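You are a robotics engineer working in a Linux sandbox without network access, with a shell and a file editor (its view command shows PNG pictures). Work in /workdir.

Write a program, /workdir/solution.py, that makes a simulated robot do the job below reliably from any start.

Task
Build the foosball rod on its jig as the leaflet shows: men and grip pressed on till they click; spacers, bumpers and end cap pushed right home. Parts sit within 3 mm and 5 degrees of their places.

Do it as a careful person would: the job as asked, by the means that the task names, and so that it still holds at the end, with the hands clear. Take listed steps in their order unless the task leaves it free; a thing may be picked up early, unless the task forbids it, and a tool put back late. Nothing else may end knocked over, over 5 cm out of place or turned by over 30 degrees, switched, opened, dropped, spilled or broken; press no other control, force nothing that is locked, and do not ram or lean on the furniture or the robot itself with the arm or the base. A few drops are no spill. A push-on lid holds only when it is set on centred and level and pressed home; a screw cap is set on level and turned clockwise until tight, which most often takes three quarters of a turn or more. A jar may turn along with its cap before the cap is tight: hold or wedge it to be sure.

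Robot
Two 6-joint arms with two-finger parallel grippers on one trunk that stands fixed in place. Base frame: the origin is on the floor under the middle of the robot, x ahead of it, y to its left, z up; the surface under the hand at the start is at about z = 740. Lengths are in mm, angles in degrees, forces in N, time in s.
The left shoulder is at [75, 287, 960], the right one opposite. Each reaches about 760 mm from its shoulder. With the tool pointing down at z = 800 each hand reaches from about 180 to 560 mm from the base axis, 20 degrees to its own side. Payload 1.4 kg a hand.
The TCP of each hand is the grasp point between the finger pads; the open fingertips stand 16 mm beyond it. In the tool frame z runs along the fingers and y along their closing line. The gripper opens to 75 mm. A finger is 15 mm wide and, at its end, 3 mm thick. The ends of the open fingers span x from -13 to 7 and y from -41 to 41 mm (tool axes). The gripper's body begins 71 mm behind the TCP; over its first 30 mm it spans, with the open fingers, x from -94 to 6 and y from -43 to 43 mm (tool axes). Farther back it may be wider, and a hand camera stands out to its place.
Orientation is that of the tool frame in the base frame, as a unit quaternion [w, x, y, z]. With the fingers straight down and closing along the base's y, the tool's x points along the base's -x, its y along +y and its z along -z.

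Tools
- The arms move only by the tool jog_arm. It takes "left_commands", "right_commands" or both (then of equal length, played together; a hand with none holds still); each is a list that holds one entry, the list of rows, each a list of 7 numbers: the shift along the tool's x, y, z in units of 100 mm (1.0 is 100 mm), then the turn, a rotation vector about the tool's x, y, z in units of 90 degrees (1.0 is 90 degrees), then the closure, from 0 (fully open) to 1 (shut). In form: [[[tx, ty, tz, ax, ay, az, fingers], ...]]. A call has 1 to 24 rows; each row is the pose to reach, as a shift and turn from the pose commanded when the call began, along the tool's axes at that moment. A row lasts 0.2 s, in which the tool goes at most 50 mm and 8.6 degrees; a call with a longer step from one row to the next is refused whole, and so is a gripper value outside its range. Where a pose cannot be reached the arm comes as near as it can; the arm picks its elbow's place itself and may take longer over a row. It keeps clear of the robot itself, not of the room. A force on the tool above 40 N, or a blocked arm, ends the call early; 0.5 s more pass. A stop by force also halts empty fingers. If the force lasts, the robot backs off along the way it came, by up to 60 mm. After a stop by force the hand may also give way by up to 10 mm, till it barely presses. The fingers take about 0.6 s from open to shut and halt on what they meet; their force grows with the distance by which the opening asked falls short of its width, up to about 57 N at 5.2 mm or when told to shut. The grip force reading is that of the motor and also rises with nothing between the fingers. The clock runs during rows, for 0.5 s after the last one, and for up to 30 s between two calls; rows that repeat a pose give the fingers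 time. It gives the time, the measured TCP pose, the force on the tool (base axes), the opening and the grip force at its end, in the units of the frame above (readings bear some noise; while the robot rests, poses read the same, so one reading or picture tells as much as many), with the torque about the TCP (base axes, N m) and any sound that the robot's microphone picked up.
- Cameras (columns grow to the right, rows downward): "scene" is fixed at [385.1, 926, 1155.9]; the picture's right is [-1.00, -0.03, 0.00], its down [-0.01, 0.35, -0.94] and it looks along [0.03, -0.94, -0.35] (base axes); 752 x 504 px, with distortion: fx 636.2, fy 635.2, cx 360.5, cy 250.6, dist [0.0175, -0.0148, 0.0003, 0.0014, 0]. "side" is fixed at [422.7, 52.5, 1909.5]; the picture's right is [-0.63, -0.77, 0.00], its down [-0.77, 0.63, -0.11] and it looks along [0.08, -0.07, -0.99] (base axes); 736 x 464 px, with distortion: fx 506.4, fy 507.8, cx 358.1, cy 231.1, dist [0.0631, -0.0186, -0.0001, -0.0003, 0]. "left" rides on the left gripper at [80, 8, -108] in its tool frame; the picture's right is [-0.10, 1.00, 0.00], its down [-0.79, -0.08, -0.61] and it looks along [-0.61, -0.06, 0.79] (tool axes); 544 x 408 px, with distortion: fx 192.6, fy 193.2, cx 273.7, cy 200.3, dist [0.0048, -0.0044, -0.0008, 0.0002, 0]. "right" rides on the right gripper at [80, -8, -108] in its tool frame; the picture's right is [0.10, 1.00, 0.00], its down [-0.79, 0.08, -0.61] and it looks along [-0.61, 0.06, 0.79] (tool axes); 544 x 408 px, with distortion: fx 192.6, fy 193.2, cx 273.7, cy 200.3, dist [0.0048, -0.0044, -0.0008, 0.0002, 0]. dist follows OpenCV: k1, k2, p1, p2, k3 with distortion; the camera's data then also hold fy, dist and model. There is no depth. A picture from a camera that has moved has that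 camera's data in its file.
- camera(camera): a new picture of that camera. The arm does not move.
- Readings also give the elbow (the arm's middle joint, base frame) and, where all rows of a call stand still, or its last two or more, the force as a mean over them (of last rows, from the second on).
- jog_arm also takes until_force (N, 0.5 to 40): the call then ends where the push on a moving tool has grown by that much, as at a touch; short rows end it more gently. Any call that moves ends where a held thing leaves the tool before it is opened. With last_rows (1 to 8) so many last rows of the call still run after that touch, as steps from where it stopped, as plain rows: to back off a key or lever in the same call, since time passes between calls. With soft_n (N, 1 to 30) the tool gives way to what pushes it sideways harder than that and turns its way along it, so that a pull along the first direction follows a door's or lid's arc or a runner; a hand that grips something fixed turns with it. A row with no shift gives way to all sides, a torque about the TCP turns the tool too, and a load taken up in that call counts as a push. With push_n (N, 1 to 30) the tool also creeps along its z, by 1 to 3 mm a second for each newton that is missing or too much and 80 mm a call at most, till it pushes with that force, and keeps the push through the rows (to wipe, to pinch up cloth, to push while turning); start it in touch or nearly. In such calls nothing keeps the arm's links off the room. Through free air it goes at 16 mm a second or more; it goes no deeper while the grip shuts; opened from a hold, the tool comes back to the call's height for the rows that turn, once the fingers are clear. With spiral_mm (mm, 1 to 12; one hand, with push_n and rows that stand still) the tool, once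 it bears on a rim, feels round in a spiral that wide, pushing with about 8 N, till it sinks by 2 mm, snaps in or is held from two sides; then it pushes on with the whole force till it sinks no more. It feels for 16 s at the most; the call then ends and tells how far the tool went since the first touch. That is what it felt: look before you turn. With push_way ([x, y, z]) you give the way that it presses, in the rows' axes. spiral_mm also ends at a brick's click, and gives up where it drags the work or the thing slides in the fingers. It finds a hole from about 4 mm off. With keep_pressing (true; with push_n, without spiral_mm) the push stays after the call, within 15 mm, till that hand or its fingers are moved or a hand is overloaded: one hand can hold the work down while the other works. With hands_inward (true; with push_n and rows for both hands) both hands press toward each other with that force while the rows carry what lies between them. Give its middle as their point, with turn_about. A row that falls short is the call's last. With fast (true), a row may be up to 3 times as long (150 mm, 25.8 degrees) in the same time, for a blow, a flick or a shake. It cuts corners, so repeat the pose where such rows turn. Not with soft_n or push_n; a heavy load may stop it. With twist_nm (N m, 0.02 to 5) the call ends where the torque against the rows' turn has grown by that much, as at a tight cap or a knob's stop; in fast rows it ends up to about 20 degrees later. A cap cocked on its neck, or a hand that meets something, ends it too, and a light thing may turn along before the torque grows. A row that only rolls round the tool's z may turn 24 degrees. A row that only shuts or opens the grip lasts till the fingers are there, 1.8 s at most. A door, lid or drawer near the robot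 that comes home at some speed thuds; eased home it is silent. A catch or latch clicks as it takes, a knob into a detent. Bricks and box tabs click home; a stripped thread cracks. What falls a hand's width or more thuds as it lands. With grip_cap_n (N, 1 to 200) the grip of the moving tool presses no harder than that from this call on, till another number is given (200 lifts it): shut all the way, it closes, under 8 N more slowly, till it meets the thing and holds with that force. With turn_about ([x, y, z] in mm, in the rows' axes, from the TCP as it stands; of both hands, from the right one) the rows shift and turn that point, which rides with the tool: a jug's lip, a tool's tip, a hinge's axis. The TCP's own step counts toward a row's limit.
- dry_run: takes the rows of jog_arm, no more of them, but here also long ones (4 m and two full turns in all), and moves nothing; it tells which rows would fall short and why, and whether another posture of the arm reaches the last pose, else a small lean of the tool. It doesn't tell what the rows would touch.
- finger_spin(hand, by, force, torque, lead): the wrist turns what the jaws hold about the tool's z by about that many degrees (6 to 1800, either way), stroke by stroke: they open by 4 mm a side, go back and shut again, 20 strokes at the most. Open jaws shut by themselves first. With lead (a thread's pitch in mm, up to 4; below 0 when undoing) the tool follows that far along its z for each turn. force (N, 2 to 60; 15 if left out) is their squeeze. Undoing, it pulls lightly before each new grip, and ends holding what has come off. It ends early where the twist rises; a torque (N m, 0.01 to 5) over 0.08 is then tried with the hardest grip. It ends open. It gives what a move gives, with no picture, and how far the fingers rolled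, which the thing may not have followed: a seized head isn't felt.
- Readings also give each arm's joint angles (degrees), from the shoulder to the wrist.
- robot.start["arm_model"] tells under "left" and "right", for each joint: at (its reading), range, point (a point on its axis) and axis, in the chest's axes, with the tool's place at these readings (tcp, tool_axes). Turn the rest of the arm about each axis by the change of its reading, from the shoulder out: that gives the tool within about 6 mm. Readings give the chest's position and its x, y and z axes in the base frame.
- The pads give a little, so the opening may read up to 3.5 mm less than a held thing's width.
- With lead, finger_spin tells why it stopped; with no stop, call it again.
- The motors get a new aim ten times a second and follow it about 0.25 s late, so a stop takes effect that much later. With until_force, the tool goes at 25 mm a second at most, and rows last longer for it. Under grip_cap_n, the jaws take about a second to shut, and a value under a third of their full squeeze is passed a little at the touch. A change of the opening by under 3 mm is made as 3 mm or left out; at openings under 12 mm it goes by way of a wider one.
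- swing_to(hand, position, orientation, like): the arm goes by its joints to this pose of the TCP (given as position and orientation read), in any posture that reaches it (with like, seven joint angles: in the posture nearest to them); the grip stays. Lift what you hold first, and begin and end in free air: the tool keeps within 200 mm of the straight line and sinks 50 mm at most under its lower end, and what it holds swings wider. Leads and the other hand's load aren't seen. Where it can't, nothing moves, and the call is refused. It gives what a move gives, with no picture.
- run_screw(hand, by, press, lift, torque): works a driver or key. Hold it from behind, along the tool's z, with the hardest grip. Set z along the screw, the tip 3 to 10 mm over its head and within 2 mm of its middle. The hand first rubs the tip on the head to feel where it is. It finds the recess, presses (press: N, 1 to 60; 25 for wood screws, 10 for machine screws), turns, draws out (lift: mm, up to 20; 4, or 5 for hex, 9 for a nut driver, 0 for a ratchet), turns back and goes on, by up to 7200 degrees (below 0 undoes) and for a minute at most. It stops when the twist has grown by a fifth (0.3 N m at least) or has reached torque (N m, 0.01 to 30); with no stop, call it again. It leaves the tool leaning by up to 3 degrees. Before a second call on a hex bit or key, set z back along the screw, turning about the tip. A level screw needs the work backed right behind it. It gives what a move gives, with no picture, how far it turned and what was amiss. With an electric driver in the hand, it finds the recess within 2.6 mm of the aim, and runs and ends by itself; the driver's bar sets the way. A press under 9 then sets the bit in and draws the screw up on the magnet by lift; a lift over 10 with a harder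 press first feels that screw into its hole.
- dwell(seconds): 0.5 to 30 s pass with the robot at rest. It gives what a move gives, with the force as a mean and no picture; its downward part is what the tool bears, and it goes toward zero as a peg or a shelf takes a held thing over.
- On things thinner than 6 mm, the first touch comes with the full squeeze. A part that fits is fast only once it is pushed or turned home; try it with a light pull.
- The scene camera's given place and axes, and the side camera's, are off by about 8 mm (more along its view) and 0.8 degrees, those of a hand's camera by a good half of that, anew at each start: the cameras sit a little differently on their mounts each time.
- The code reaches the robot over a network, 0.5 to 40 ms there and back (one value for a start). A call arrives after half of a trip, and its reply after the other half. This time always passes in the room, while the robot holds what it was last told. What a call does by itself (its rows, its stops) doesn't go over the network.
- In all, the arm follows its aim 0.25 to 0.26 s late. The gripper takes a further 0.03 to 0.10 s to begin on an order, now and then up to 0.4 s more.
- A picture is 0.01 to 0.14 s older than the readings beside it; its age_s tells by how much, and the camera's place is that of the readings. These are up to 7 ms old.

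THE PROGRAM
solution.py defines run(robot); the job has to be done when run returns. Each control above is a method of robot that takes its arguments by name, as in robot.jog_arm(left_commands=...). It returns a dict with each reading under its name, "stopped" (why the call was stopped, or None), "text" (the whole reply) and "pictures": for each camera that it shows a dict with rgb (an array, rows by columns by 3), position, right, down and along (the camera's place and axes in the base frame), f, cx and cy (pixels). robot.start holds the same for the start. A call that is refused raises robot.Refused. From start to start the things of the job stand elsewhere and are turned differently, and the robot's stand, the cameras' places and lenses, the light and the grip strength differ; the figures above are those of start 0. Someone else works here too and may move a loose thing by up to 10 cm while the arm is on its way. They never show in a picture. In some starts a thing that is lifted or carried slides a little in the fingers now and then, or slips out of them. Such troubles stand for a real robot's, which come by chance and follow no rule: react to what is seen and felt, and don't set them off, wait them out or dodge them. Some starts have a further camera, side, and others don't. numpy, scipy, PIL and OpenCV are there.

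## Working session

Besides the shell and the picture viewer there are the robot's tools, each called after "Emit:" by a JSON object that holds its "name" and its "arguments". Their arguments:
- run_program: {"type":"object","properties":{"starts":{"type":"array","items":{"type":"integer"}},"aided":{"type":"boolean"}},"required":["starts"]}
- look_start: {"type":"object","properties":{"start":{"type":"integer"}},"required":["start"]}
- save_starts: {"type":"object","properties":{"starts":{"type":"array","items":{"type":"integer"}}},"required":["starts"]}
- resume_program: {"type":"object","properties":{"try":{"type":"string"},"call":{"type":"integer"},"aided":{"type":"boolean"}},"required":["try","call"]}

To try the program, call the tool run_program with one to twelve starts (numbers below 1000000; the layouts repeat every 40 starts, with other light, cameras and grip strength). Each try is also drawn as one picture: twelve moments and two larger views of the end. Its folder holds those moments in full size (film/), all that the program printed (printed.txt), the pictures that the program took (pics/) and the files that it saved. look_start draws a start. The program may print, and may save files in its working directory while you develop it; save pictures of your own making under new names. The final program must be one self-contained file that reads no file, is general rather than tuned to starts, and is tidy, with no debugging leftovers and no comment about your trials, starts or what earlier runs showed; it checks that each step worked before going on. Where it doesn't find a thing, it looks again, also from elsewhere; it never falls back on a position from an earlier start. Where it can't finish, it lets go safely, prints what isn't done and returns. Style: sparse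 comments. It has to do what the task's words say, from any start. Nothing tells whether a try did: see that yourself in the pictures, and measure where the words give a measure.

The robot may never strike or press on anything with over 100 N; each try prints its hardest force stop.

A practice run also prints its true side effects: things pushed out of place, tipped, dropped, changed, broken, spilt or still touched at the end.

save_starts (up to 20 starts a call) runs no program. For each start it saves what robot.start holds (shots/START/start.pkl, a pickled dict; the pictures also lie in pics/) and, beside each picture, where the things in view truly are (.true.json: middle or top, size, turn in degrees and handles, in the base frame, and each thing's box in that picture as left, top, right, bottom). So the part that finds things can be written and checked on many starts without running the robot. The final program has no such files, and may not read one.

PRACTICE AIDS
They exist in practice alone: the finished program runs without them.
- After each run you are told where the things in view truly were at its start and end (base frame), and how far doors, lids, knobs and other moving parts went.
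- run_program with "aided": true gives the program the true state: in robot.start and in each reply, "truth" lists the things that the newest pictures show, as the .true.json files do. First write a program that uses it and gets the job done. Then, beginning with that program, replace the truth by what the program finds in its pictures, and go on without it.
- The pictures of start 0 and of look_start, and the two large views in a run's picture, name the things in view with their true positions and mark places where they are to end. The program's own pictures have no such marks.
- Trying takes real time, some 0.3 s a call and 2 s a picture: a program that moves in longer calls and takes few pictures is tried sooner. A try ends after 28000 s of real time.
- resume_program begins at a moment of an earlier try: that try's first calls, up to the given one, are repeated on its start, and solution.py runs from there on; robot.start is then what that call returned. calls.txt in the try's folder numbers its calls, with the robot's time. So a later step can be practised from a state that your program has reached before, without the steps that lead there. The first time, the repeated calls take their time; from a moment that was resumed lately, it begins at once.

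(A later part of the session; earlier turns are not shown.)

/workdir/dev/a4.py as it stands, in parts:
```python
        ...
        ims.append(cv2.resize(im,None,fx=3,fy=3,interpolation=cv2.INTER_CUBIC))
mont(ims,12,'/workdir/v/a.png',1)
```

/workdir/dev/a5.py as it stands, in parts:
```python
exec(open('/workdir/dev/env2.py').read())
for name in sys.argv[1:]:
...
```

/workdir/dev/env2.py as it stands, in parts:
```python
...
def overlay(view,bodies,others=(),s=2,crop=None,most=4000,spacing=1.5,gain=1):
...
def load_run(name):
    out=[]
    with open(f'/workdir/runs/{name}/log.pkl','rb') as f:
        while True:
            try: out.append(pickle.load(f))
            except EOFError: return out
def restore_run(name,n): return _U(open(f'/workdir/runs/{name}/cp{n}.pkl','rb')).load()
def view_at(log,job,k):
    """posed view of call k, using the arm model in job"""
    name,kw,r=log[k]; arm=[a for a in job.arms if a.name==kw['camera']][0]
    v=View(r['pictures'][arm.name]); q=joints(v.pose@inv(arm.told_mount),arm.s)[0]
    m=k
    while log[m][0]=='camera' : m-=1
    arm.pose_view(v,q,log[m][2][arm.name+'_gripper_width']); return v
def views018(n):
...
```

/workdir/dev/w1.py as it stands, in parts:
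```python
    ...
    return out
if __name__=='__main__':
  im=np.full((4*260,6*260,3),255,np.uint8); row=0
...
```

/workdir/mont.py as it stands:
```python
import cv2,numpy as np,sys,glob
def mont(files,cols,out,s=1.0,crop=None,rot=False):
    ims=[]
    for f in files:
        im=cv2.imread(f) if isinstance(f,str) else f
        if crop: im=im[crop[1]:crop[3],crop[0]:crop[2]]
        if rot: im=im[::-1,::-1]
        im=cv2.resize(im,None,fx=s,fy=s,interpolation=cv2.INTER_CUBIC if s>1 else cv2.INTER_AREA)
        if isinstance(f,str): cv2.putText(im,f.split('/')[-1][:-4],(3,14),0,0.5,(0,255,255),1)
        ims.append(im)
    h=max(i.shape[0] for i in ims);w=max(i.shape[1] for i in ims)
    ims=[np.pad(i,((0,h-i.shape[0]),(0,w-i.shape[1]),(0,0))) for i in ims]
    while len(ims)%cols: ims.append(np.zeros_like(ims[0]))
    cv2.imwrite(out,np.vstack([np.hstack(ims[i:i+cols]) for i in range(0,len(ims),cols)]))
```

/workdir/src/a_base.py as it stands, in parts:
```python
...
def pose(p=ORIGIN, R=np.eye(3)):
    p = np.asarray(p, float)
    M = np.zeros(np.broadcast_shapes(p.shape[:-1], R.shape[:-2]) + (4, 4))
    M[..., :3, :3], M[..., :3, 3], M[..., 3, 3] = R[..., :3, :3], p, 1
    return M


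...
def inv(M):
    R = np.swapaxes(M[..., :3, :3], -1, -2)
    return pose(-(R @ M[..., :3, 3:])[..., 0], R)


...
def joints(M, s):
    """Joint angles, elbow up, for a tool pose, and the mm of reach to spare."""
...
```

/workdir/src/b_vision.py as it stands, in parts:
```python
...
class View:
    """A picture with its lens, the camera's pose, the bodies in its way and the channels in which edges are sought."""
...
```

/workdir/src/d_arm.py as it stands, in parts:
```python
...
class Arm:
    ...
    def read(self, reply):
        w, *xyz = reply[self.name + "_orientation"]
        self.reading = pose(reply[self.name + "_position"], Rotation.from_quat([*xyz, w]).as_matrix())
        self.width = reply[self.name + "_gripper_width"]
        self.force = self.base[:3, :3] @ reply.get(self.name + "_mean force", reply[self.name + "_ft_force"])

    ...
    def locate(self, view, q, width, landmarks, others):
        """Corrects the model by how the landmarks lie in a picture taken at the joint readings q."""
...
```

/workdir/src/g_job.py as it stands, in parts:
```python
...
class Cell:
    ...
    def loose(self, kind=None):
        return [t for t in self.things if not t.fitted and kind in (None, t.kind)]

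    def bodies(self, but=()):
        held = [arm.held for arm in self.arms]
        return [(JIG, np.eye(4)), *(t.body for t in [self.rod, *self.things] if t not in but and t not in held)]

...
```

Emit:
{"name": "run_program", "arguments": {"starts": [0,1,5,6,7,9,10,11,12,14,15,16]}}

```text
start 0: the program ran to its end; ended at 850 s after 614 calls; force stops 0; side effects: none; picture: runs/020_start0/film.png
truly, at the start (base frame, mm): plain man shell middle [363.0, 291.0, 747.0], turned 36.0 degrees; plain man shell middle [444.0, 150.0, 747.0], turned -96.0 degrees; plain man shell middle [591.0, 377.0, 747.0], turned -125.0 degrees; plain man shell middle [435.0, 76.0, 747.0], turned -104.0 degrees; plain man shell middle [440.0, -4.0, 747.0], turned -99.0 degrees; spare foosball rod middle [679.0, -30.0, 770.0], turned 0.0 degrees; spacer ring middle [414.0, 351.0, 758.0], turned 172.0 degrees; rod bumper middle [410.0, 390.0, 769.0], turned -28.0 degrees; rod end cap middle [474.0, 365.0, 768.0], turned 90.0 degrees; spacer ring middle [445.0, -412.0, 757.0], turned 166.0 degrees; rod bumper middle [410.0, -450.0, 769.0], turned 24.0 degrees; striped man shell middle [424.0, -69.0, 747.0], turned -87.0 degrees; striped man shell middle [447.0, -121.0, 747.0], turned -90.0 degrees; striped man shell middle [427.0, -194.0, 747.0], turned -99.0 degrees; striped man shell middle [448.0, -253.0, 747.0], turned -89.0 degrees; striped man shell middle [569.0, -392.0, 747.0], turned 74.0 degrees
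truly, at the end (base frame, mm): plain man shell middle [577.0, -30.0, 781.0], turned -90.0 degrees; plain man shell middle [577.0, 210.0, 781.0], turned -90.0 degrees; plain man shell middle [577.0, 90.0, 781.0], turned -90.0 degrees; plain man shell middle [578.0, -150.0, 781.0], turned -90.0 degrees; plain man shell middle [578.0, -270.0, 781.0], turned -90.0 degrees; spare foosball rod middle [595.0, -29.0, 788.0], turned -180.0 degrees; spacer ring middle [595.0, 232.0, 787.0], turned -180.0 degrees; rod bumper middle [595.0, 248.0, 787.0], turned 180.0 degrees; rod end cap middle [594.0, 429.0, 787.0], turned 179.0 degrees; spacer ring middle [595.0, -291.0, 787.0], turned -179.0 degrees; rod bumper middle [596.0, -306.0, 787.0], turned 1.0 degrees; striped man shell middle [577.0, 90.0, 795.0], turned -90.0 degrees; striped man shell middle [577.0, -30.0, 795.0], turned -88.0 degrees; striped man shell middle [578.0, -150.0, 795.0], turned -90.0 degrees; striped man shell middle [578.0, -270.0, 795.0], turned -90.0 degrees; striped man shell middle [577.0, 210.0, 795.0], turned -90.0 degrees
== end 614 t=850.3 cpu=62

start 1: the program ran to its end; ended at 1180 s after 804 calls; force stops 0; side effects: none; picture: runs/020_start1/film.png
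truly, at the start (base frame, mm): plain man shell middle [349.0, 354.0, 747.0], turned 157.0 degrees; plain man shell middle [429.0, 357.0, 747.0], turned -172.0 degrees; plain man shell middle [531.0, 542.0, 747.0], turned 100.0 degrees; plain man shell middle [374.0, 227.0, 747.0], turned 100.0 degrees; plain man shell middle [399.0, 135.0, 747.0], turned -85.0 degrees; spare foosball rod middle [629.0, 120.0, 770.0], turned 0.0 degrees; spacer ring middle [360.0, 485.0, 769.0], turned 180.0 degrees; rod bumper middle [360.0, 540.0, 769.0], turned -28.0 degrees; rod end cap middle [424.0, 515.0, 768.0], turned 90.0 degrees; spacer ring middle [360.0, -245.0, 769.0], turned 0.0 degrees; rod bumper middle [360.0, -300.0, 769.0], turned 24.0 degrees; striped man shell middle [376.0, -23.0, 747.0], turned -87.0 degrees; striped man shell middle [382.0, -169.0, 747.0], turned -83.0 degrees; striped man shell middle [367.0, 51.0, 747.0], turned -86.0 degrees; striped man shell middle [381.0, -92.0, 747.0], turned -79.0 degrees; striped man shell middle [522.0, -279.0, 747.0], turned 132.0 degrees
truly, at the end (base frame, mm): plain man shell middle [527.0, -120.0, 781.0], turned -90.0 degrees; plain man shell middle [528.0, 240.0, 781.0], turned -90.0 degrees; plain man shell middle [527.0, 0.0, 781.0], turned -90.0 degrees; plain man shell middle [528.0, 360.0, 781.0], turned -90.0 degrees; plain man shell middle [527.0, 120.0, 781.0], turned -90.0 degrees; spare foosball rod middle [545.0, 120.0, 788.0], turned -180.0 degrees; spacer ring middle [545.0, 381.0, 787.0], turned 179.0 degrees; rod bumper middle [545.0, 397.0, 787.0], turned 180.0 degrees; rod end cap middle [424.0, 515.0, 768.0], turned 90.0 degrees; spacer ring middle [545.0, -141.0, 787.0], turned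 1.0 degrees; rod bumper middle [545.0, -156.0, 787.0], turned 0.0 degrees; striped man shell middle [527.0, 121.0, 795.0], turned -90.0 degrees; striped man shell middle [527.0, -120.0, 795.0], turned -90.0 degrees; striped man shell middle [528.0, 240.0, 795.0], turned -90.0 degrees; striped man shell middle [527.0, 0.0, 795.0], turned -90.0 degrees; striped man shell middle [528.0, 359.0, 795.0], turned -89.0 degrees
Trouble with the plain shells: the plain isn't where it was expected.
Trouble with the right bumper: the bumper isn't where it was expected.
Trouble with the right bumper: a bumper wasn't found.
Trouble with the right bumper: a bumper wasn't found.
Trouble with the right bumper: a bumper wasn't found.
Trouble with the right bumper: a bumper wasn't found.
Trouble with the right bumper: the bumper isn't where it was expected.
Stopped: the bumper isn't where it was expected. Not done: the right bumper, the left cap, the right grip
== end 804 t=1179.7 cpu=128

start 5: the program ran to its end; ended at 1124 s after 905 calls; force stops 0; side effects: none; picture: runs/020_start5/film.png
truly, at the start (base frame, mm): plain man shell middle [456.0, 288.0, 747.0], turned 12.0 degrees; plain man shell middle [592.0, 408.0, 747.0], turned -40.0 degrees; plain man shell middle [423.0, 186.0, 747.0], turned -80.0 degrees; plain man shell middle [435.0, 105.0, 747.0], turned -96.0 degrees; plain man shell middle [429.0, 35.0, 747.0], turned -84.0 degrees; spare foosball rod middle [679.0, 20.0, 770.0], turned 0.0 degrees; spacer ring middle [410.0, 385.0, 769.0], turned 180.0 degrees; rod bumper middle [394.0, 411.0, 753.0], turned -112.0 degrees; rod end cap middle [474.0, 415.0, 768.0], turned 90.0 degrees; spacer ring middle [410.0, -345.0, 769.0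], turned 0.0 degrees; rod bumper middle [410.0, -400.0, 769.0], turned 24.0 degrees; striped man shell middle [443.0, -46.0, 747.0], turned -85.0 degrees; striped man shell middle [565.0, -438.0, 747.0], turned 23.0 degrees; striped man shell middle [431.0, -113.0, 747.0], turned -78.0 degrees; striped man shell middle [434.0, -219.0, 747.0], turned -81.0 degrees; striped man shell middle [575.0, -322.0, 747.0], turned 100.0 degrees
truly, at the end (base frame, mm): plain man shell middle [577.0, 260.0, 781.0], turned -90.0 degrees; plain man shell middle [577.0, 20.0, 781.0], turned -90.0 degrees; plain man shell middle [577.0, 140.0, 781.0], turned -90.0 degrees; plain man shell middle [578.0, -100.0, 781.0], turned -90.0 degrees; plain man shell middle [578.0, -220.0, 781.0], turned -90.0 degrees; spare foosball rod middle [595.0, 21.0, 788.0], turned -180.0 degrees; spacer ring middle [595.0, 282.0, 787.0], turned 179.0 degrees; rod bumper middle [595.0, 297.0, 787.0], turned -1.0 degrees; rod end cap middle [594.0, 480.0, 787.0], turned 179.0 degrees; spacer ring middle [596.0, -241.0, 787.0], turned 0.0 degrees; rod bumper middle [596.0, -256.0, 787.0], turned 1.0 degrees; striped man shell middle [577.0, 20.0, 795.0], turned -90.0 degrees; striped man shell middle [577.0, 140.0, 795.0], turned -90.0 degrees; striped man shell middle [578.0, -100.0, 795.0], turned -90.0 degrees; striped man shell middle [578.0, -220.0, 795.0], turned -91.0 degrees; striped man shell middle [577.0, 260.0, 795.0], turned -91.0 degrees
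Trouble with the left bumper: the bumper isn't where it was expected.
== end 905 t=1124.0 cpu=82

start 6: the program ran to its end; ended at 385 s after 261 calls; force stops 0; side effects: none; picture: runs/020_start6/film.png
truly, at the start (base frame, mm): plain man shell middle [623.0, 479.0, 747.0], turned -144.0 degrees; plain man shell middle [642.0, 303.0, 747.0], turned 81.0 degrees; plain man shell middle [498.0, 232.0, 747.0], turned -105.0 degrees; plain man shell middle [481.0, 103.0, 747.0], turned -58.0 degrees; plain man shell middle [481.0, 18.0, 747.0], turned -84.0 degrees; spare foosball rod middle [729.0, -30.0, 770.0], turned 0.0 degrees; spacer ring middle [464.0, 353.0, 758.0], turned 176.0 degrees; rod bumper middle [509.0, 394.0, 758.0], turned 0.0 degrees; rod end cap middle [524.0, 365.0, 768.0], turned 90.0 degrees; spacer ring middle [460.0, -390.0, 769.0], turned 1.0 degrees; rod bumper middle [458.0, -458.0, 771.0], turned -51.0 degrees; striped man shell middle [478.0, -50.0, 747.0], turned -95.0 degrees; striped man shell middle [479.0, -140.0, 747.0], turned 85.0 degrees; striped man shell middle [601.0, -427.0, 747.0], turned 148.0 degrees; striped man shell middle [487.0, -251.0, 747.0], turned -105.0 degrees; striped man shell middle [425.0, -424.0, 747.0], turned 8.0 degrees
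truly, at the end (base frame, mm): plain man shell middle [632.0, 425.0, 747.0], turned -141.0 degrees; plain man shell middle [627.0, 90.0, 781.0], turned -90.0 degrees; plain man shell middle [628.0, 209.0, 781.0], turned -90.0 degrees; plain man shell middle [628.0, -150.0, 781.0], turned -90.0 degrees; plain man shell middle [627.0, -270.0, 781.0], turned -90.0 degrees; spare foosball rod middle [729.0, -30.0, 770.0], turned 0.0 degrees; spacer ring middle [464.0, 353.0, 758.0], turned 176.0 degrees; rod bumper middle [509.0, 394.0, 758.0], turned 0.0 degrees; rod end cap middle [524.0, 365.0, 768.0], turned 90.0 degrees; spacer ring middle [460.0, -390.0, 769.0], turned 1.0 degrees; rod bumper middle [458.0, -458.0, 771.0], turned -51.0 degrees; striped man shell middle [478.0, -50.0, 747.0], turned -95.0 degrees; striped man shell middle [479.0, -140.0, 747.0], turned 85.0 degrees; striped man shell middle [601.0, -427.0, 747.0], turned 148.0 degrees; striped man shell middle [487.0, -251.0, 747.0], turned -105.0 degrees; striped man shell middle [425.0, -424.0, 747.0], turned 8.0 degrees
Trouble with the plain shells: the plain isn't where it was expected.
Trouble with the plain shells: the plain isn't where it was expected.
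Trouble with the plain shells: the plain isn't where it was expected.
Trouble with the plain shells: the plain isn't where it was expected.
Trouble with the plain shells: the plain isn't where it was expected.
Trouble with the plain shells: the plain isn't where it was expected.
Trouble with the plain shells: the plain isn't where it was expected.
Stopped: the plain isn't where it was expected. Not done: the plain shells, the rod, the striped shells, the left spacer, the right spacer, the left bumper, the right bumper, the left cap, the right grip
== end 261 t=385.3 cpu=54

start 7: the program ran to its end; ended at 360 s after 271 calls; force stops 0; side effects: man chest is still touched; picture: runs/020_start7/film.png
truly, at the start (base frame, mm): plain man shell middle [633.0, 304.0, 747.0], turned 106.0 degrees; plain man shell middle [608.0, 461.0, 747.0], turned 153.0 degrees; plain man shell middle [494.0, 201.0, 747.0], turned 27.0 degrees; plain man shell middle [480.0, 103.0, 747.0], turned -92.0 degrees; plain man shell middle [487.0, 43.0, 747.0], turned -77.0 degrees; spare foosball rod middle [729.0, -30.0, 770.0], turned 0.0 degrees; spacer ring middle [460.0, 335.0, 769.0], turned 180.0 degrees; rod bumper middle [460.0, 390.0, 769.0], turned -28.0 degrees; rod end cap middle [524.0, 367.0, 768.0], turned -180.0 degrees; spacer ring middle [477.0, -413.0, 758.0], turned -7.0 degrees; rod bumper middle [460.0, -450.0, 769.0], turned 24.0 degrees; striped man shell middle [468.0, -75.0, 747.0], turned -78.0 degrees; striped man shell middle [485.0, -142.0, 747.0], turned -89.0 degrees; striped man shell middle [470.0, -193.0, 747.0], turned -88.0 degrees; striped man shell middle [495.0, -273.0, 747.0], turned -81.0 degrees; striped man shell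 middle [664.0, -446.0, 747.0], turned 176.0 degrees
truly, at the end (base frame, mm): plain man shell middle [628.0, -30.0, 781.0], turned -90.0 degrees; plain man shell middle [628.0, 90.0, 781.0], turned -91.0 degrees; plain man shell middle [627.0, -150.0, 781.0], turned -91.0 degrees; plain man shell middle [628.0, 210.0, 781.0], turned -90.0 degrees; plain man shell middle [627.0, -271.0, 781.0], turned -89.0 degrees; spare foosball rod middle [729.0, -30.0, 770.0], turned 0.0 degrees; spacer ring middle [460.0, 335.0, 769.0], turned 180.0 degrees; rod bumper middle [460.0, 390.0, 769.0], turned -28.0 degrees; rod end cap middle [524.0, 367.0, 768.0], turned -180.0 degrees; spacer ring middle [477.0, -413.0, 758.0], turned -7.0 degrees; rod bumper middle [460.0, -450.0, 769.0], turned 24.0 degrees; striped man shell middle [468.0, -75.0, 747.0], turned -78.0 degrees; striped man shell middle [485.0, -142.0, 747.0], turned -89.0 degrees; striped man shell middle [470.0, -193.0, 747.0], turned -88.0 degrees; striped man shell middle [495.0, -273.0, 747.0], turned -81.0 degrees; striped man shell middle [265.0, -398.0, 949.0], turned -89.0 degrees
Trouble with the rod: there is no place to put the striped.
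Stopped: there is no place to put the striped. Not done: the rod, the striped shells, the left spacer, the right spacer, the left bumper, the right bumper, the left cap, the right grip
== end 271 t=360.3 cpu=37

start 9: the program ran to its end; ended at 395 s after 271 calls; force stops 0; side effects: none; picture: runs/020_start9/film.png
truly, at the start (base frame, mm): plain man shell middle [506.0, 229.0, 747.0], turned -98.0 degrees; plain man shell middle [478.0, 157.0, 747.0], turned -93.0 degrees; plain man shell middle [445.0, 57.0, 747.0], turned 163.0 degrees; plain man shell middle [637.0, 334.0, 747.0], turned -11.0 degrees; plain man shell middle [479.0, -96.0, 747.0], turned -77.0 degrees; spare foosball rod middle [729.0, -80.0, 770.0], turned 0.0 degrees; spacer ring middle [466.0, 303.0, 758.0], turned -162.0 degrees; rod bumper middle [460.0, 340.0, 769.0], turned -28.0 degrees; rod end cap middle [524.0, 315.0, 768.0], turned 90.0 degrees; spacer ring middle [460.0, -445.0, 769.0], turned 0.0 degrees; rod bumper middle [460.0, -500.0, 769.0], turned 24.0 degrees; striped man shell middle [481.0, -165.0, 747.0], turned -90.0 degrees; striped man shell middle [417.0, -435.0, 747.0], turned -1.0 degrees; striped man shell middle [487.0, -254.0, 747.0], turned -83.0 degrees; striped man shell middle [497.0, -335.0, 747.0], turned -91.0 degrees; striped man shell middle [667.0, -425.0, 747.0], turned 81.0 degrees
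truly, at the end (base frame, mm): plain man shell middle [627.0, 40.0, 781.0], turned -90.0 degrees; plain man shell middle [627.0, -200.0, 781.0], turned -90.0 degrees; plain man shell middle [627.0, 160.0, 781.0], turned -89.0 degrees; plain man shell middle [637.0, 334.0, 747.0], turned -11.0 degrees; plain man shell middle [627.0, -320.0, 781.0], turned -90.0 degrees; spare foosball rod middle [729.0, -80.0, 770.0], turned 0.0 degrees; spacer ring middle [466.0, 303.0, 758.0], turned -162.0 degrees; rod bumper middle [460.0, 340.0, 769.0], turned -28.0 degrees; rod end cap middle [524.0, 315.0, 768.0], turned 90.0 degrees; spacer ring middle [460.0, -445.0, 769.0], turned 0.0 degrees; rod bumper middle [460.0, -500.0, 769.0], turned 24.0 degrees; striped man shell middle [481.0, -165.0, 747.0], turned -90.0 degrees; striped man shell middle [417.0, -435.0, 747.0], turned -1.0 degrees; striped man shell middle [487.0, -254.0, 747.0], turned -83.0 degrees; striped man shell middle [497.0, -335.0, 747.0], turned -91.0 degrees; striped man shell middle [667.0, -425.0, 747.0], turned 81.0 degrees
Trouble with the plain shells: the plain isn't where it was expected.
Trouble with the plain shells: the plain isn't where it was expected.
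Trouble with the plain shells: the plain isn't where it was expected.
Trouble with the plain shells: the plain isn't where it was expected.
Trouble with the plain shells: the plain isn't where it was expected.
Trouble with the plain shells: the plain isn't where it was expected.
Trouble with the plain shells: the plain isn't where it was expected.
Stopped: the plain isn't where it was expected. Not done: the plain shells, the rod, the striped shells, the left spacer, the right spacer, the left bumper, the right bumper, the left cap, the right grip
== end 271 t=394.9 cpu=50

start 10: the program ran to its end; ended at 423 s after 320 calls; force stops 0; side effects: none; picture: runs/020_start10/film.png
truly, at the start (base frame, mm): plain man shell middle [560.0, 411.0, 747.0], turned -111.0 degrees; plain man shell middle [476.0, 326.0, 747.0], turned -83.0 degrees; plain man shell middle [457.0, 240.0, 747.0], turned 77.0 degrees; plain man shell middle [484.0, 166.0, 747.0], turned -76.0 degrees; plain man shell middle [494.0, 105.0, 747.0], turned -92.0 degrees; spare foosball rod middle [729.0, 70.0, 770.0], turned 0.0 degrees; spacer ring middle [460.0, 435.0, 769.0], turned 180.0 degrees; rod bumper middle [489.0, 506.0, 754.0], turned 40.0 degrees; rod end cap middle [524.0, 465.0, 768.0], turned 90.0 degrees; spacer ring middle [460.0, -295.0, 769.0], turned 0.0 degrees; rod bumper middle [460.0, -350.0, 769.0], turned 24.0 degrees; striped man shell middle [486.0, 41.0, 747.0], turned 81.0 degrees; striped man shell middle [629.0, -334.0, 747.0], turned 35.0 degrees; striped man shell middle [462.0, -54.0, 747.0], turned -143.0 degrees; striped man shell middle [492.0, -150.0, 747.0], turned -94.0 degrees; striped man shell middle [477.0, -216.0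, 747.0], turned -95.0 degrees
truly, at the end (base frame, mm): plain man shell middle [628.0, 190.0, 781.0], turned -90.0 degrees; plain man shell middle [628.0, 309.0, 781.0], turned -90.0 degrees; plain man shell middle [628.0, -50.0, 781.0], turned -90.0 degrees; plain man shell middle [628.0, 70.0, 781.0], turned -90.0 degrees; plain man shell middle [627.0, -170.0, 781.0], turned -90.0 degrees; spare foosball rod middle [729.0, 70.0, 770.0], turned 0.0 degrees; spacer ring middle [460.0, 435.0, 769.0], turned 180.0 degrees; rod bumper middle [489.0, 506.0, 754.0], turned 40.0 degrees; rod end cap middle [524.0, 465.0, 768.0], turned 90.0 degrees; spacer ring middle [460.0, -295.0, 769.0], turned 0.0 degrees; rod bumper middle [460.0, -350.0, 769.0], turned 24.0 degrees; striped man shell middle [486.0, 41.0, 747.0], turned 81.0 degrees; striped man shell middle [629.0, -334.0, 747.0], turned 35.0 degrees; striped man shell middle [462.0, -54.0, 747.0], turned -143.0 degrees; striped man shell middle [492.0, -150.0, 747.0], turned -94.0 degrees; striped man shell middle [477.0, -216.0, 747.0], turned -95.0 degrees
Trouble with the rod: the striped isn't where it was expected.
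Trouble with the rod: the striped isn't where it was expected.
Trouble with the rod: the striped isn't where it was expected.
Trouble with the rod: the striped isn't where it was expected.
Trouble with the rod: the striped isn't where it was expected.
Trouble with the rod: the striped isn't where it was expected.
^^
    return umr_minimum(a, axis, None, out, keepdims, initial, where)
ValueError: zero-size array to reduction operation minimum which has no identity

== end 320 t=423.4 cpu=54

start 11: the program ran to its end; ended at 1835 s after 2123 calls; force stops 0; side effects: none; picture: runs/020_start11/film.png
truly, at the start (base frame, mm): plain man shell middle [495.0, 343.0, 747.0], turned 112.0 degrees; plain man shell middle [517.0, 448.0, 747.0], turned 97.0 degrees; plain man shell middle [392.0, 234.0, 747.0], turned 105.0 degrees; plain man shell middle [388.0, 145.0, 747.0], turned -91.0 degrees; plain man shell middle [371.0, 51.0, 747.0], turned -91.0 degrees; spare foosball rod middle [629.0, 20.0, 770.0], turned 0.0 degrees; spacer ring middle [373.0, 401.0, 758.0], turned -180.0 degrees; rod bumper middle [360.0, 440.0, 769.0], turned -28.0 degrees; rod end cap middle [424.0, 415.0, 768.0], turned 90.0 degrees; spacer ring middle [365.0, -361.0, 758.0], turned 5.0 degrees; rod bumper middle [360.0, -400.0, 769.0], turned 24.0 degrees; striped man shell middle [379.0, -14.0, 747.0], turned -94.0 degrees; striped man shell middle [381.0, -91.0, 747.0], turned -92.0 degrees; striped man shell middle [395.0, -152.0, 747.0], turned -102.0 degrees; striped man shell middle [390.0, -250.0, 747.0], turned -80.0 degrees; striped man shell middle [551.0, -349.0, 747.0], turned 139.0 degrees
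truly, at the end (base frame, mm): plain man shell middle [527.0, -101.0, 781.0], turned -90.0 degrees; plain man shell middle [527.0, 20.0, 781.0], turned -90.0 degrees; plain man shell middle [527.0, 140.0, 781.0], turned -90.0 degrees; plain man shell middle [527.0, 259.0, 781.0], turned -90.0 degrees; plain man shell middle [527.0, -221.0, 781.0], turned -90.0 degrees; spare foosball rod middle [545.0, -70.0, 788.0], turned 0.0 degrees; spacer ring middle [373.0, 401.0, 758.0], turned -180.0 degrees; rod bumper middle [360.0, 440.0, 769.0], turned -28.0 degrees; rod end cap middle [424.0, 415.0, 768.0], turned 90.0 degrees; spacer ring middle [365.0, -361.0, 758.0], turned 5.0 degrees; rod bumper middle [360.0, -400.0, 769.0], turned 24.0 degrees; striped man shell middle [379.0, -14.0, 747.0], turned -94.0 degrees; striped man shell middle [381.0, -91.0, 747.0], turned -92.0 degrees; striped man shell middle [395.0, -152.0, 747.0], turned -102.0 degrees; striped man shell middle [390.0, -250.0, 747.0], turned -80.0 degrees; striped man shell middle [399.0, 51.0, 747.0], turned -135.0 degrees
Stopped: the rod took too many tries. Not done: the rod, the striped shells, the left spacer, the right spacer, the left bumper, the right bumper, the left cap, the right grip
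== end 2123 t=1834.8 cpu=261

start 12: the program ran to its end; ended at 833 s after 624 calls; force stops 0; side effects: none; picture: runs/020_start12/film.png
truly, at the start (base frame, mm): plain man shell middle [392.0, 220.0, 747.0], turned -93.0 degrees; plain man shell middle [353.0, 114.0, 747.0], turned 175.0 degrees; plain man shell middle [524.0, 309.0, 747.0], turned -150.0 degrees; plain man shell middle [395.0, 5.0, 747.0], turned -96.0 degrees; plain man shell middle [372.0, -55.0, 747.0], turned -87.0 degrees; spare foosball rod middle [629.0, -80.0, 770.0], turned 0.0 degrees; spacer ring middle [360.0, 285.0, 769.0], turned 180.0 degrees; rod bumper middle [360.0, 340.0, 769.0], turned -28.0 degrees; rod end cap middle [424.0, 315.0, 768.0], turned 90.0 degrees; spacer ring middle [373.0, -460.0, 758.0], turned 13.0 degrees; rod bumper middle [360.0, -500.0, 769.0], turned 24.0 degrees; striped man shell middle [398.0, -125.0, 747.0], turned -87.0 degrees; striped man shell middle [389.0, -191.0, 747.0], turned -82.0 degrees; striped man shell middle [399.0, -252.0, 747.0], turned -89.0 degrees; striped man shell middle [522.0, -495.0, 747.0], turned -72.0 degrees; striped man shell middle [355.0, -346.0, 747.0], turned 45.0 degrees
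truly, at the end (base frame, mm): plain man shell middle [527.0, 160.0, 781.0], turned -90.0 degrees; plain man shell middle [527.0, 40.0, 781.0], turned -90.0 degrees; plain man shell middle [527.0, -80.0, 781.0], turned -90.0 degrees; plain man shell middle [528.0, -320.0, 781.0], turned -90.0 degrees; plain man shell middle [528.0, -200.0, 781.0], turned -90.0 degrees; spare foosball rod middle [545.0, -79.0, 788.0], turned -180.0 degrees; spacer ring middle [545.0, 182.0, 787.0], turned 180.0 degrees; rod bumper middle [544.0, 197.0, 787.0], turned -180.0 degrees; rod end cap middle [544.0, 379.0, 787.0], turned 2.0 degrees; spacer ring middle [546.0, -340.0, 787.0], turned 0.0 degrees; rod bumper middle [546.0, -355.0, 787.0], turned 1.0 degrees; striped man shell middle [527.0, 160.0, 795.0], turned -90.0 degrees; striped man shell middle [528.0, -200.0, 795.0], turned -90.0 degrees; striped man shell middle [528.0, -320.0, 795.0], turned -90.0 degrees; striped man shell middle [527.0, -80.0, 795.0], turned -90.0 degrees; striped man shell middle [527.0, 40.0, 795.0], turned -90.0 degrees
== end 624 t=832.9 cpu=62

start 14: the program ran to its end; ended at 424 s after 320 calls; force stops 0; side effects: none; picture: runs/020_start14/film.png
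truly, at the start (base frame, mm): plain man shell middle [376.0, 375.0, 747.0], turned -111.0 degrees; plain man shell middle [523.0, 487.0, 747.0], turned 4.0 degrees; plain man shell middle [392.0, 282.0, 747.0], turned -85.0 degrees; plain man shell middle [389.0, 210.0, 747.0], turned -93.0 degrees; plain man shell middle [397.0, 144.0, 747.0], turned -86.0 degrees; spare foosball rod middle [629.0, 120.0, 770.0], turned 0.0 degrees; spacer ring middle [360.0, 485.0, 769.0], turned 180.0 degrees; rod bumper middle [360.0, 549.0, 769.0], turned 179.0 degrees; rod end cap middle [424.0, 515.0, 768.0], turned 90.0 degrees; spacer ring middle [362.0, -266.0, 758.0], turned -5.0 degrees; rod bumper middle [360.0, -300.0, 769.0], turned 24.0 degrees; striped man shell middle [396.0, 89.0, 747.0], turned -87.0 degrees; striped man shell middle [393.0, -18.0, 747.0], turned -146.0 degrees; striped man shell middle [569.0, -226.0, 747.0], turned 111.0 degrees; striped man shell middle [402.0, -111.0, 747.0], turned -86.0 degrees; striped man shell middle [382.0, -175.0, 747.0], turned -101.0 degrees
truly, at the end (base frame, mm): plain man shell middle [527.0, 0.0, 781.0], turned -90.0 degrees; plain man shell middle [527.0, 120.0, 781.0], turned -89.0 degrees; plain man shell middle [527.0, 360.0, 781.0], turned -90.0 degrees; plain man shell middle [528.0, 240.0, 781.0], turned -90.0 degrees; plain man shell middle [516.0, -125.0, 784.0], turned -89.0 degrees; spare foosball rod middle [629.0, 120.0, 770.0], turned 0.0 degrees; spacer ring middle [360.0, 485.0, 769.0], turned 180.0 degrees; rod bumper middle [360.0, 549.0, 769.0], turned 179.0 degrees; rod end cap middle [424.0, 515.0, 768.0], turned 90.0 degrees; spacer ring middle [362.0, -266.0, 758.0], turned -5.0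 degrees; rod bumper middle [360.0, -300.0, 769.0], turned 24.0 degrees; striped man shell middle [396.0, 89.0, 747.0], turned -87.0 degrees; striped man shell middle [393.0, -18.0, 747.0], turned -146.0 degrees; striped man shell middle [569.0, -226.0, 747.0], turned 111.0 degrees; striped man shell middle [402.0, -111.0, 747.0], turned -86.0 degrees; striped man shell middle [382.0, -175.0, 747.0], turned -101.0 degrees
Trouble with the plain shells: the plain isn't where it was expected.
Trouble with the plain shells: the plain lies where it can't be taken.
Trouble with the plain shells: the plain lies where it can't be taken.
Trouble with the plain shells: the plain lies where it can't be taken.
Trouble with the plain shells: the plain lies where it can't be taken.
Trouble with the plain shells: the plain lies where it can't be taken.
Trouble with the plain shells: the plain lies where it can't be taken.
Stopped: the plain lies where it can't be taken. Not done: the plain shells, the rod, the striped shells, the left spacer, the right spacer, the left bumper, the right bumper, the left cap, the right grip
== end 320 t=423.9 cpu=50

start 15: the program ran to its end; ended at 333 s after 247 calls; force stops 0; side effects: none; picture: runs/020_start15/film.png
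truly, at the start (base frame, mm): plain man shell middle [568.0, 440.0, 747.0], turned 125.0 degrees; plain man shell middle [409.0, 64.0, 747.0], turned -100.0 degrees; plain man shell middle [412.0, 180.0, 747.0], turned 73.0 degrees; plain man shell middle [574.0, 295.0, 747.0], turned -103.0 degrees; plain man shell middle [430.0, 5.0, 747.0], turned -89.0 degrees; spare foosball rod middle [679.0, -30.0, 770.0], turned 0.0 degrees; spacer ring middle [443.0, 329.0, 758.0], turned 176.0 degrees; rod bumper middle [450.0, 394.0, 758.0], turned -23.0 degrees; rod end cap middle [474.0, 365.0, 768.0], turned 171.0 degrees; spacer ring middle [410.0, -395.0, 769.0], turned 0.0 degrees; rod bumper middle [410.0, -450.0, 769.0], turned 24.0 degrees; striped man shell middle [448.0, -57.0, 747.0], turned -99.0 degrees; striped man shell middle [427.0, -141.0, 747.0], turned 100.0 degrees; striped man shell middle [430.0, -224.0, 747.0], turned 60.0 degrees; striped man shell middle [615.0, -423.0, 747.0], turned -180.0 degrees; striped man shell middle [436.0, -329.0, 747.0], turned -92.0 degrees
truly, at the end (base frame, mm): plain man shell middle [577.0, -30.0, 781.0], turned -91.0 degrees; plain man shell middle [578.0, 210.0, 781.0], turned -90.0 degrees; plain man shell middle [577.0, -150.0, 781.0], turned -90.0 degrees; plain man shell middle [578.0, 90.0, 781.0], turned -90.0 degrees; plain man shell middle [577.0, -270.0, 781.0], turned -90.0 degrees; spare foosball rod middle [679.0, -30.0, 770.0], turned 0.0 degrees; spacer ring middle [443.0, 329.0, 758.0], turned 176.0 degrees; rod bumper middle [450.0, 394.0, 758.0], turned -23.0 degrees; rod end cap middle [474.0, 365.0, 768.0], turned 171.0 degrees; spacer ring middle [410.0, -395.0, 769.0], turned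 0.0 degrees; rod bumper middle [410.0, -450.0, 769.0], turned 24.0 degrees; striped man shell middle [448.0, -57.0, 747.0], turned -99.0 degrees; striped man shell middle [427.0, -141.0, 747.0], turned 100.0 degrees; striped man shell middle [430.0, -224.0, 747.0], turned 60.0 degrees; striped man shell middle [455.0, 10.0, 747.0], turned -53.0 degrees; striped man shell middle [436.0, -329.0, 747.0], turned -92.0 degrees
Trouble with the rod: the striped isn't where it was expected.
^^
    return umr_minimum(a, axis, None, out, keepdims, initial, where)
ValueError: zero-size array to reduction operation minimum which has no identity

== end 247 t=332.5 cpu=39

start 16: the program ran to its end; ended at 520 s after 415 calls; force stops 0; side effects: none; picture: runs/020_start16/film.png
truly, at the start (base frame, mm): plain man shell middle [542.0, 368.0, 747.0], turned -63.0 degrees; plain man shell middle [412.0, 305.0, 747.0], turned 138.0 degrees; plain man shell middle [425.0, 195.0, 747.0], turned -91.0 degrees; plain man shell middle [442.0, 124.0, 747.0], turned -100.0 degrees; plain man shell middle [452.0, 61.0, 747.0], turned -92.0 degrees; spare foosball rod middle [679.0, 20.0, 770.0], turned 0.0 degrees; spacer ring middle [414.0, 401.0, 758.0], turned -174.0 degrees; rod bumper middle [450.0, 443.0, 758.0], turned -18.0 degrees; rod end cap middle [474.0, 415.0, 768.0], turned 178.0 degrees; spacer ring middle [428.0, -362.0, 758.0], turned 0.0 degrees; rod bumper middle [410.0, -400.0, 769.0], turned 24.0 degrees; striped man shell middle [429.0, -16.0, 747.0], turned -84.0 degrees; striped man shell middle [439.0, -91.0, 747.0], turned -94.0 degrees; striped man shell middle [428.0, -142.0, 747.0], turned -89.0 degrees; striped man shell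 middle [439.0, -210.0, 747.0], turned -94.0 degrees; striped man shell middle [363.0, -315.0, 747.0], turned -176.0 degrees
truly, at the end (base frame, mm): plain man shell middle [578.0, 20.0, 781.0], turned -90.0 degrees; plain man shell middle [578.0, -100.0, 781.0], turned -90.0 degrees; plain man shell middle [578.0, 260.0, 781.0], turned -90.0 degrees; plain man shell middle [578.0, 140.0, 781.0], turned -90.0 degrees; plain man shell middle [578.0, -220.0, 781.0], turned -90.0 degrees; spare foosball rod middle [595.0, 20.0, 788.0], turned 0.0 degrees; spacer ring middle [414.0, 401.0, 758.0], turned -174.0 degrees; rod bumper middle [450.0, 443.0, 758.0], turned -18.0 degrees; rod end cap middle [474.0, 415.0, 768.0], turned 178.0 degrees; spacer ring middle [428.0, -362.0, 758.0], turned 0.0 degrees; rod bumper middle [410.0, -400.0, 769.0], turned 24.0 degrees; striped man shell middle [578.0, 260.0, 795.0], turned -90.0 degrees; striped man shell middle [578.0, 140.0, 795.0], turned -91.0 degrees; striped man shell middle [391.0, -202.0, 747.0], turned 21.0 degrees; striped man shell middle [578.0, -101.0, 795.0], turned -89.0 degrees; striped man shell middle [578.0, -220.0, 795.0], turned -89.0 degrees
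Trouble with the striped shells: a striped shell doesn't click.
Stopped: there is no place to put the striped. Not done: the striped shells, the left spacer, the right spacer, the left bumper, the right bumper, the left cap, the right grip
== end 415 t=520.2 cpu=52
```

```bash
cd /workdir; for n in 0 5 12; do grep 'left at.*\(True\|False\)' runs/020_start$n/log.txt | tr -d '\n'; echo; done; for n in 1 6 9 10 15; do echo "--- $n"; grep -m1 -B9 Trouble runs/020_start$n/log.txt | cut -c1-170; done; grep -A12 Traceback runs/020_start10/log.txt | cut -c1-200; tail -22 runs/020_start10/log.txt | head -18 | cut -c1-200
```

```text
    left at [ -0.1 260.   47.3] True    left at [  -0.1 -260.9   47.3] True    left at [ -0.7 276.5  47. ] True    left at [  -0.  -275.2   47.3] True    left at [ -0.8 456.3  46.8] True    left at [  -0.6 -441.7   46.9] True
    left at [  0.1 259.4  47.5] True    left at [   0.1 -261.5   47.5] True    left at [  0.3 274.9  47.5] True    left at [   0.1 -275.2   47.4] True    left at [ -1.1 457.1  46.7] True    left at [  -0.8 -441.3   46.8] True
    left at [ -0.1 260.1  47.4] True    left at [  -0.  -259.9   47.4] True    left at [ -0.2 275.5  47.3] True    left at [  -0.6 -275.3   47. ] True    left at [  0.3 457.   47.5] True    left at [  -0.2 -442.1   47.3] True
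--- 1
    refind 0.71 244 [ 0.1  0.3 -0.4 -0.8 -0.7  0.1]
    left at [ 0.2 -0.  -0.8 -0.8 -0.7  0.2]
== checkpoint 68 t=109.0 cpu=18
plain at [-203.  218.] -113 left grasp 1 -> 4
    travel [ 2.2 -1.9  1.2  0.  -0.3  0.3]
    [pic 70]    look left 0.65 900 [-0.5  0.8 -0.2 -0.1 -0.   0.1] sd [0.23 0.18 0.41]
    refind 0.73 220 [-0.3 -0.  -1.2  1.  -0.3 -0.4]
    [pic 72]    look left 0.65 900 [-0.  -0.9  0.5  0.  -0.1 -0.1] sd [0.18 0.16 0.35]
    refind 0.01 264 [ 1.1  1.2 -0.1 -0.   0.  -0. ]
Trouble with the plain shells: the plain isn't where it was expected.
--- 6
    down [-0.8 -0.1 -0.   0.2  0.4 -0.5] [-3.1  1.1  1.8]
    [pic 149]    look left 0.43 900 [ 0.6 -0.4  1.1 -0.1  0.   0. ] sd [0.14 0.18 0.12]
    refind 0.57 208 [ 0.2  0.  -0.  -1.  -0.2 -0.1]
    left at [-0.6  0.  -0.1 -0.9  0.2 -0.6]
== checkpoint 149 t=208.4 cpu=29
restage plain at [-37. 523.  14.] left grasp 57 cost 3.0
    travel [ 0.3  1.1 -1.9 -0.1  0.1 -0. ]
    [pic 151]    look left 0.49 900 [ 0.7  0.5 -0.9  0.1  0.  -0.1] sd [0.23 0.54 0.43]
    refind 0.18 234 [ 0.9  0.8  0.1 -0.1 -0.   0. ]
Trouble with the plain shells: the plain isn't where it was expected.
--- 9
    down [-0.4  0.7  1.2 -0.7 -0.8  0.6] [ 0.2 -0.5  1.8]
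    [pic 158]    look right 0.53 900 [ 0.2  1.3  0.9 -0.  -0.   0.1] sd [0.12 0.14 0.08]
    refind 0.61 210 [ 1.  -0.6 -1.9  0.4  0.6 -0.5]
    left at [ 0.6  0.2 -0.5 -0.3 -0.3  0.1]
== checkpoint 158 t=209.2 cpu=26
restage plain at [-15. 395.  13.] left grasp 122 cost 4.7
    travel [-1.6  0.6  1.3 -0.1  0.1  0.1]
    [pic 160]    look left 0.52 900 [ 1.8 -0.5  0.7 -0.   0.2 -0.2] sd [0.17 0.27 0.23]
    refind 0.20 253 [ 1.  -1.1 -0.1  0.2  0.8  2.3]
Trouble with the plain shells: the plain isn't where it was expected.
--- 10
    down [-0.6  0.2 -0.2 -1.2  0.5 -0.3] [0.5 0.3 2.4]
    [pic 212]    look right 0.53 900 [ 0.5  0.8  0.1  0.  -0.  -0.1] sd [0.11 0.14 0.08]
    refind 0.66 210 [ 1.2 -0.5  0.1  0.5 -0.4 -0.7]
    left at [ 0.6 -0.1 -0.2 -0.7  0.1 -1. ]
== checkpoint 212 t=264.2 cpu=31
restage striped at [ -26. -389.   -1.] right grasp 27 cost 1.7
    travel [ 1.1  0.8  2.2  0.4 -0.1 -0. ]
    [pic 214]    look right 0.49 900 [ 1.6  0.9 -0.1 -0.2  0.2  0.2] sd [0.2  0.17 0.15]
    refind 0.31 187 [ 0.3 -0.1 -0.1  0.   0.1  0.1]
Trouble with the rod: the striped isn't where it was expected.
--- 15
    gripped 29.2 52.1 [-1.4 -1.2 -1.1  0.3 -0.3  0.3]
    [pic 222]    in hand 0.14 317 [ 1.8  0.2  1.   0.8  6.2 -1.7]
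    look right 0.49 247 [ 0.7  1.5  0.6 -0.1 -0.   0.1] sd [0.46 0.19 0.29]
    stage at [-135.   40.    0.] [0. 0. 0.] 0.4880230179025018
    travel [-1.6  0.3 -0.9  0.   0.   0.3]
    [pic 225]    in hand 0.15 315 [ 2.2 -0.4  2.2 -0.6 -6.3 -1.4]
    look right 0.55 900 [ 0.2 -0.2  0.1  0.   0.1 -0.1] sd [0.27 0.2  0.21]
    [pic 230]    look right 0.55 900 [ 0.3 -0.9 -0.4 -0.1  0.2 -0.1] sd [0.25 0.22 0.23]
    refind 0.12 349 [-3.8 -1.2 -2.4  0.4 -1.6  3.8]
Trouble with the rod: the striped isn't where it was expected.
Traceback (most recent call last):
  File "solution.py", line 1881, in run
    (globals().get('experiment') or _run)(REC)
    ~~~~~~~~~~~~~~~~~~~~~~~~~~~~~~~~~~~~~^^^^^
  File "solution.py", line 1823, in run
    job.build()
    ~~~~~~~~~^^
  File "solution.py", line 1792, in build
    work()
    ~~~~^^
  File "solution.py", line 1579, in fit_rod
    return self.restage(thing, np.sign(y.mean()))
           ~~~~~~~~~~~~^^^^^^^^^^^^^^^^^^^^^^^^^^
  File "solution.py", line 1823, in run
    job.build()
    ~~~~~~~~~^^
  File "solution.py", line 1792, in build
    work()
    ~~~~^^
  File "solution.py", line 1579, in fit_rod
    return self.restage(thing, np.sign(y.mean()))
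           ~~~~~~~~~~~~^^^^^^^^^^^^^^^^^^^^^^^^^^
  File "solution.py", line 1449, in restage
    spots = None if thing.kind in TUBES else self.shell_spots(thing)
                                             ~~~~~~~~~~~~~~~~^^^^^^^
  File "solution.py", line 1417, in shell_spots
    onward = np.min([(access(a, spots[:, None] @ tools, relief, 44) + access(a, seats[:, None] @ tools, BARE, 38).min(0)).min(1)
                                                                      ~~~~~~~~~~~~~~~~~~~~~~~~~~~~~~~~~~~~~~~~~~~~~~~^^^
```

```bash
cd /workdir; cat > dev/ov.py <<'E'
# usage: ov.py scale run:pic ...   overlays the last checkpoint's things on a picture (hand pose from that checkpoint's model, relocated)
exec(open('/workdir/dev/env2.py').read())
def posed(name,k,log=None):
    log=log or load_run(name)
    cps=sorted(int(os.path.basename(f)[2:-4]) for f in glob.glob(f'/workdir/runs/{name}/cp*.pkl'))
    off=cps[0] if log[1][0]!='jog_arm' or len(log)<cps[-1] else 0
    job=restore_run(name,max([c for c in cps if c<k] or cps[:1]))
    _,kw,r=log[k-off]; arm=[a for a in job.arms if a.name==kw['camera']][0]
    v=View(r['pictures'][arm.name]); q=joints(v.pose@inv(arm.told_mount),arm.s)[0]
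    m=k-off
    while log[m][0]=='camera': m-=1
    w=log[m][2][arm.name+'_gripper_width']; arm.width=w
    for _ in range(2): arm.locate(v,q,w,job.bodies(job.loose()),[t.body for t in job.loose()])
    return job,arm,v,q
if __name__=='__main__' and sys.argv[0].endswith('ov.py'):
    s=float(sys.argv[1]); ims=[]
    for a in sys.argv[2:]:
        name,k=a.split(':'); job,arm,v,q=posed(name,int(k))
        im=overlay(v,[t.body for t in job.loose()],job.bodies(job.loose()),s=s,crop=(100,20,450,330),gain=min(2.5,150/np.percentile(v.light,70)))
        cv2.putText(im,a,(3,14),0,0.5,(0,255,255),1); ims.append(im)
    mont(ims,int(1600//ims[0].shape[1]),'/workdir/v/a.png')
E
python3 dev/ov.py 1.5 020_start1:70 020_start1:72 020_start6:151 020_start9:160 020_start10:214 020_start15:222; grep -B22 -m1 Trouble runs/020_start15/log.txt | head -14 | cut -c1-150
```

```text
    down [-0.5  0.3  0.  -0.5  0.3 -0.9] [-1.2  0.3  1.3]
    [pic 212]    look right 0.52 900 [-0.   0.5  0.9 -0.  -0.1  0. ] sd [0.13 0.13 0.08]
    refind 0.65 255 [ 0.6 -0.4 -0.3  0.3 -0.  -0.4]
    left at [ 0.1 -0.1 -0.3 -0.2  0.3 -1.3]
== checkpoint 212 t=282.5 cpu=34
restage striped at [  20. -410.   -1.] right grasp 86 cost 3.4
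    travel [-1.5 -1.6 -0.3 -0.1 -0.2 -0.2]
    [pic 214]    look right 0.53 378 [ 1.5  0.5 -0.7 -0.3 -0.1 -0. ] sd [0.47 0.22 0.35]
    refind 0.69 306 [ 0.6 -0.8 -0.1  0.1 -0.5  0.3]
    [pic 216]    look right 0.46 249 [ 1.2 -0.1 -0.  -0.2 -0.   0. ] sd [0.49 0.17 0.28]
    refind 0.66 342 [-1.1 -0.1  0.5 -0.3  0.5 -0.5]
    settle 1 [[0.2, -0.5, 1.2]]
    settle 1 [[0.1, 0.1, 0.9]]
    gripped 29.2 52.1 [-1.4 -1.2 -1.1  0.3 -0.3  0.3]
```

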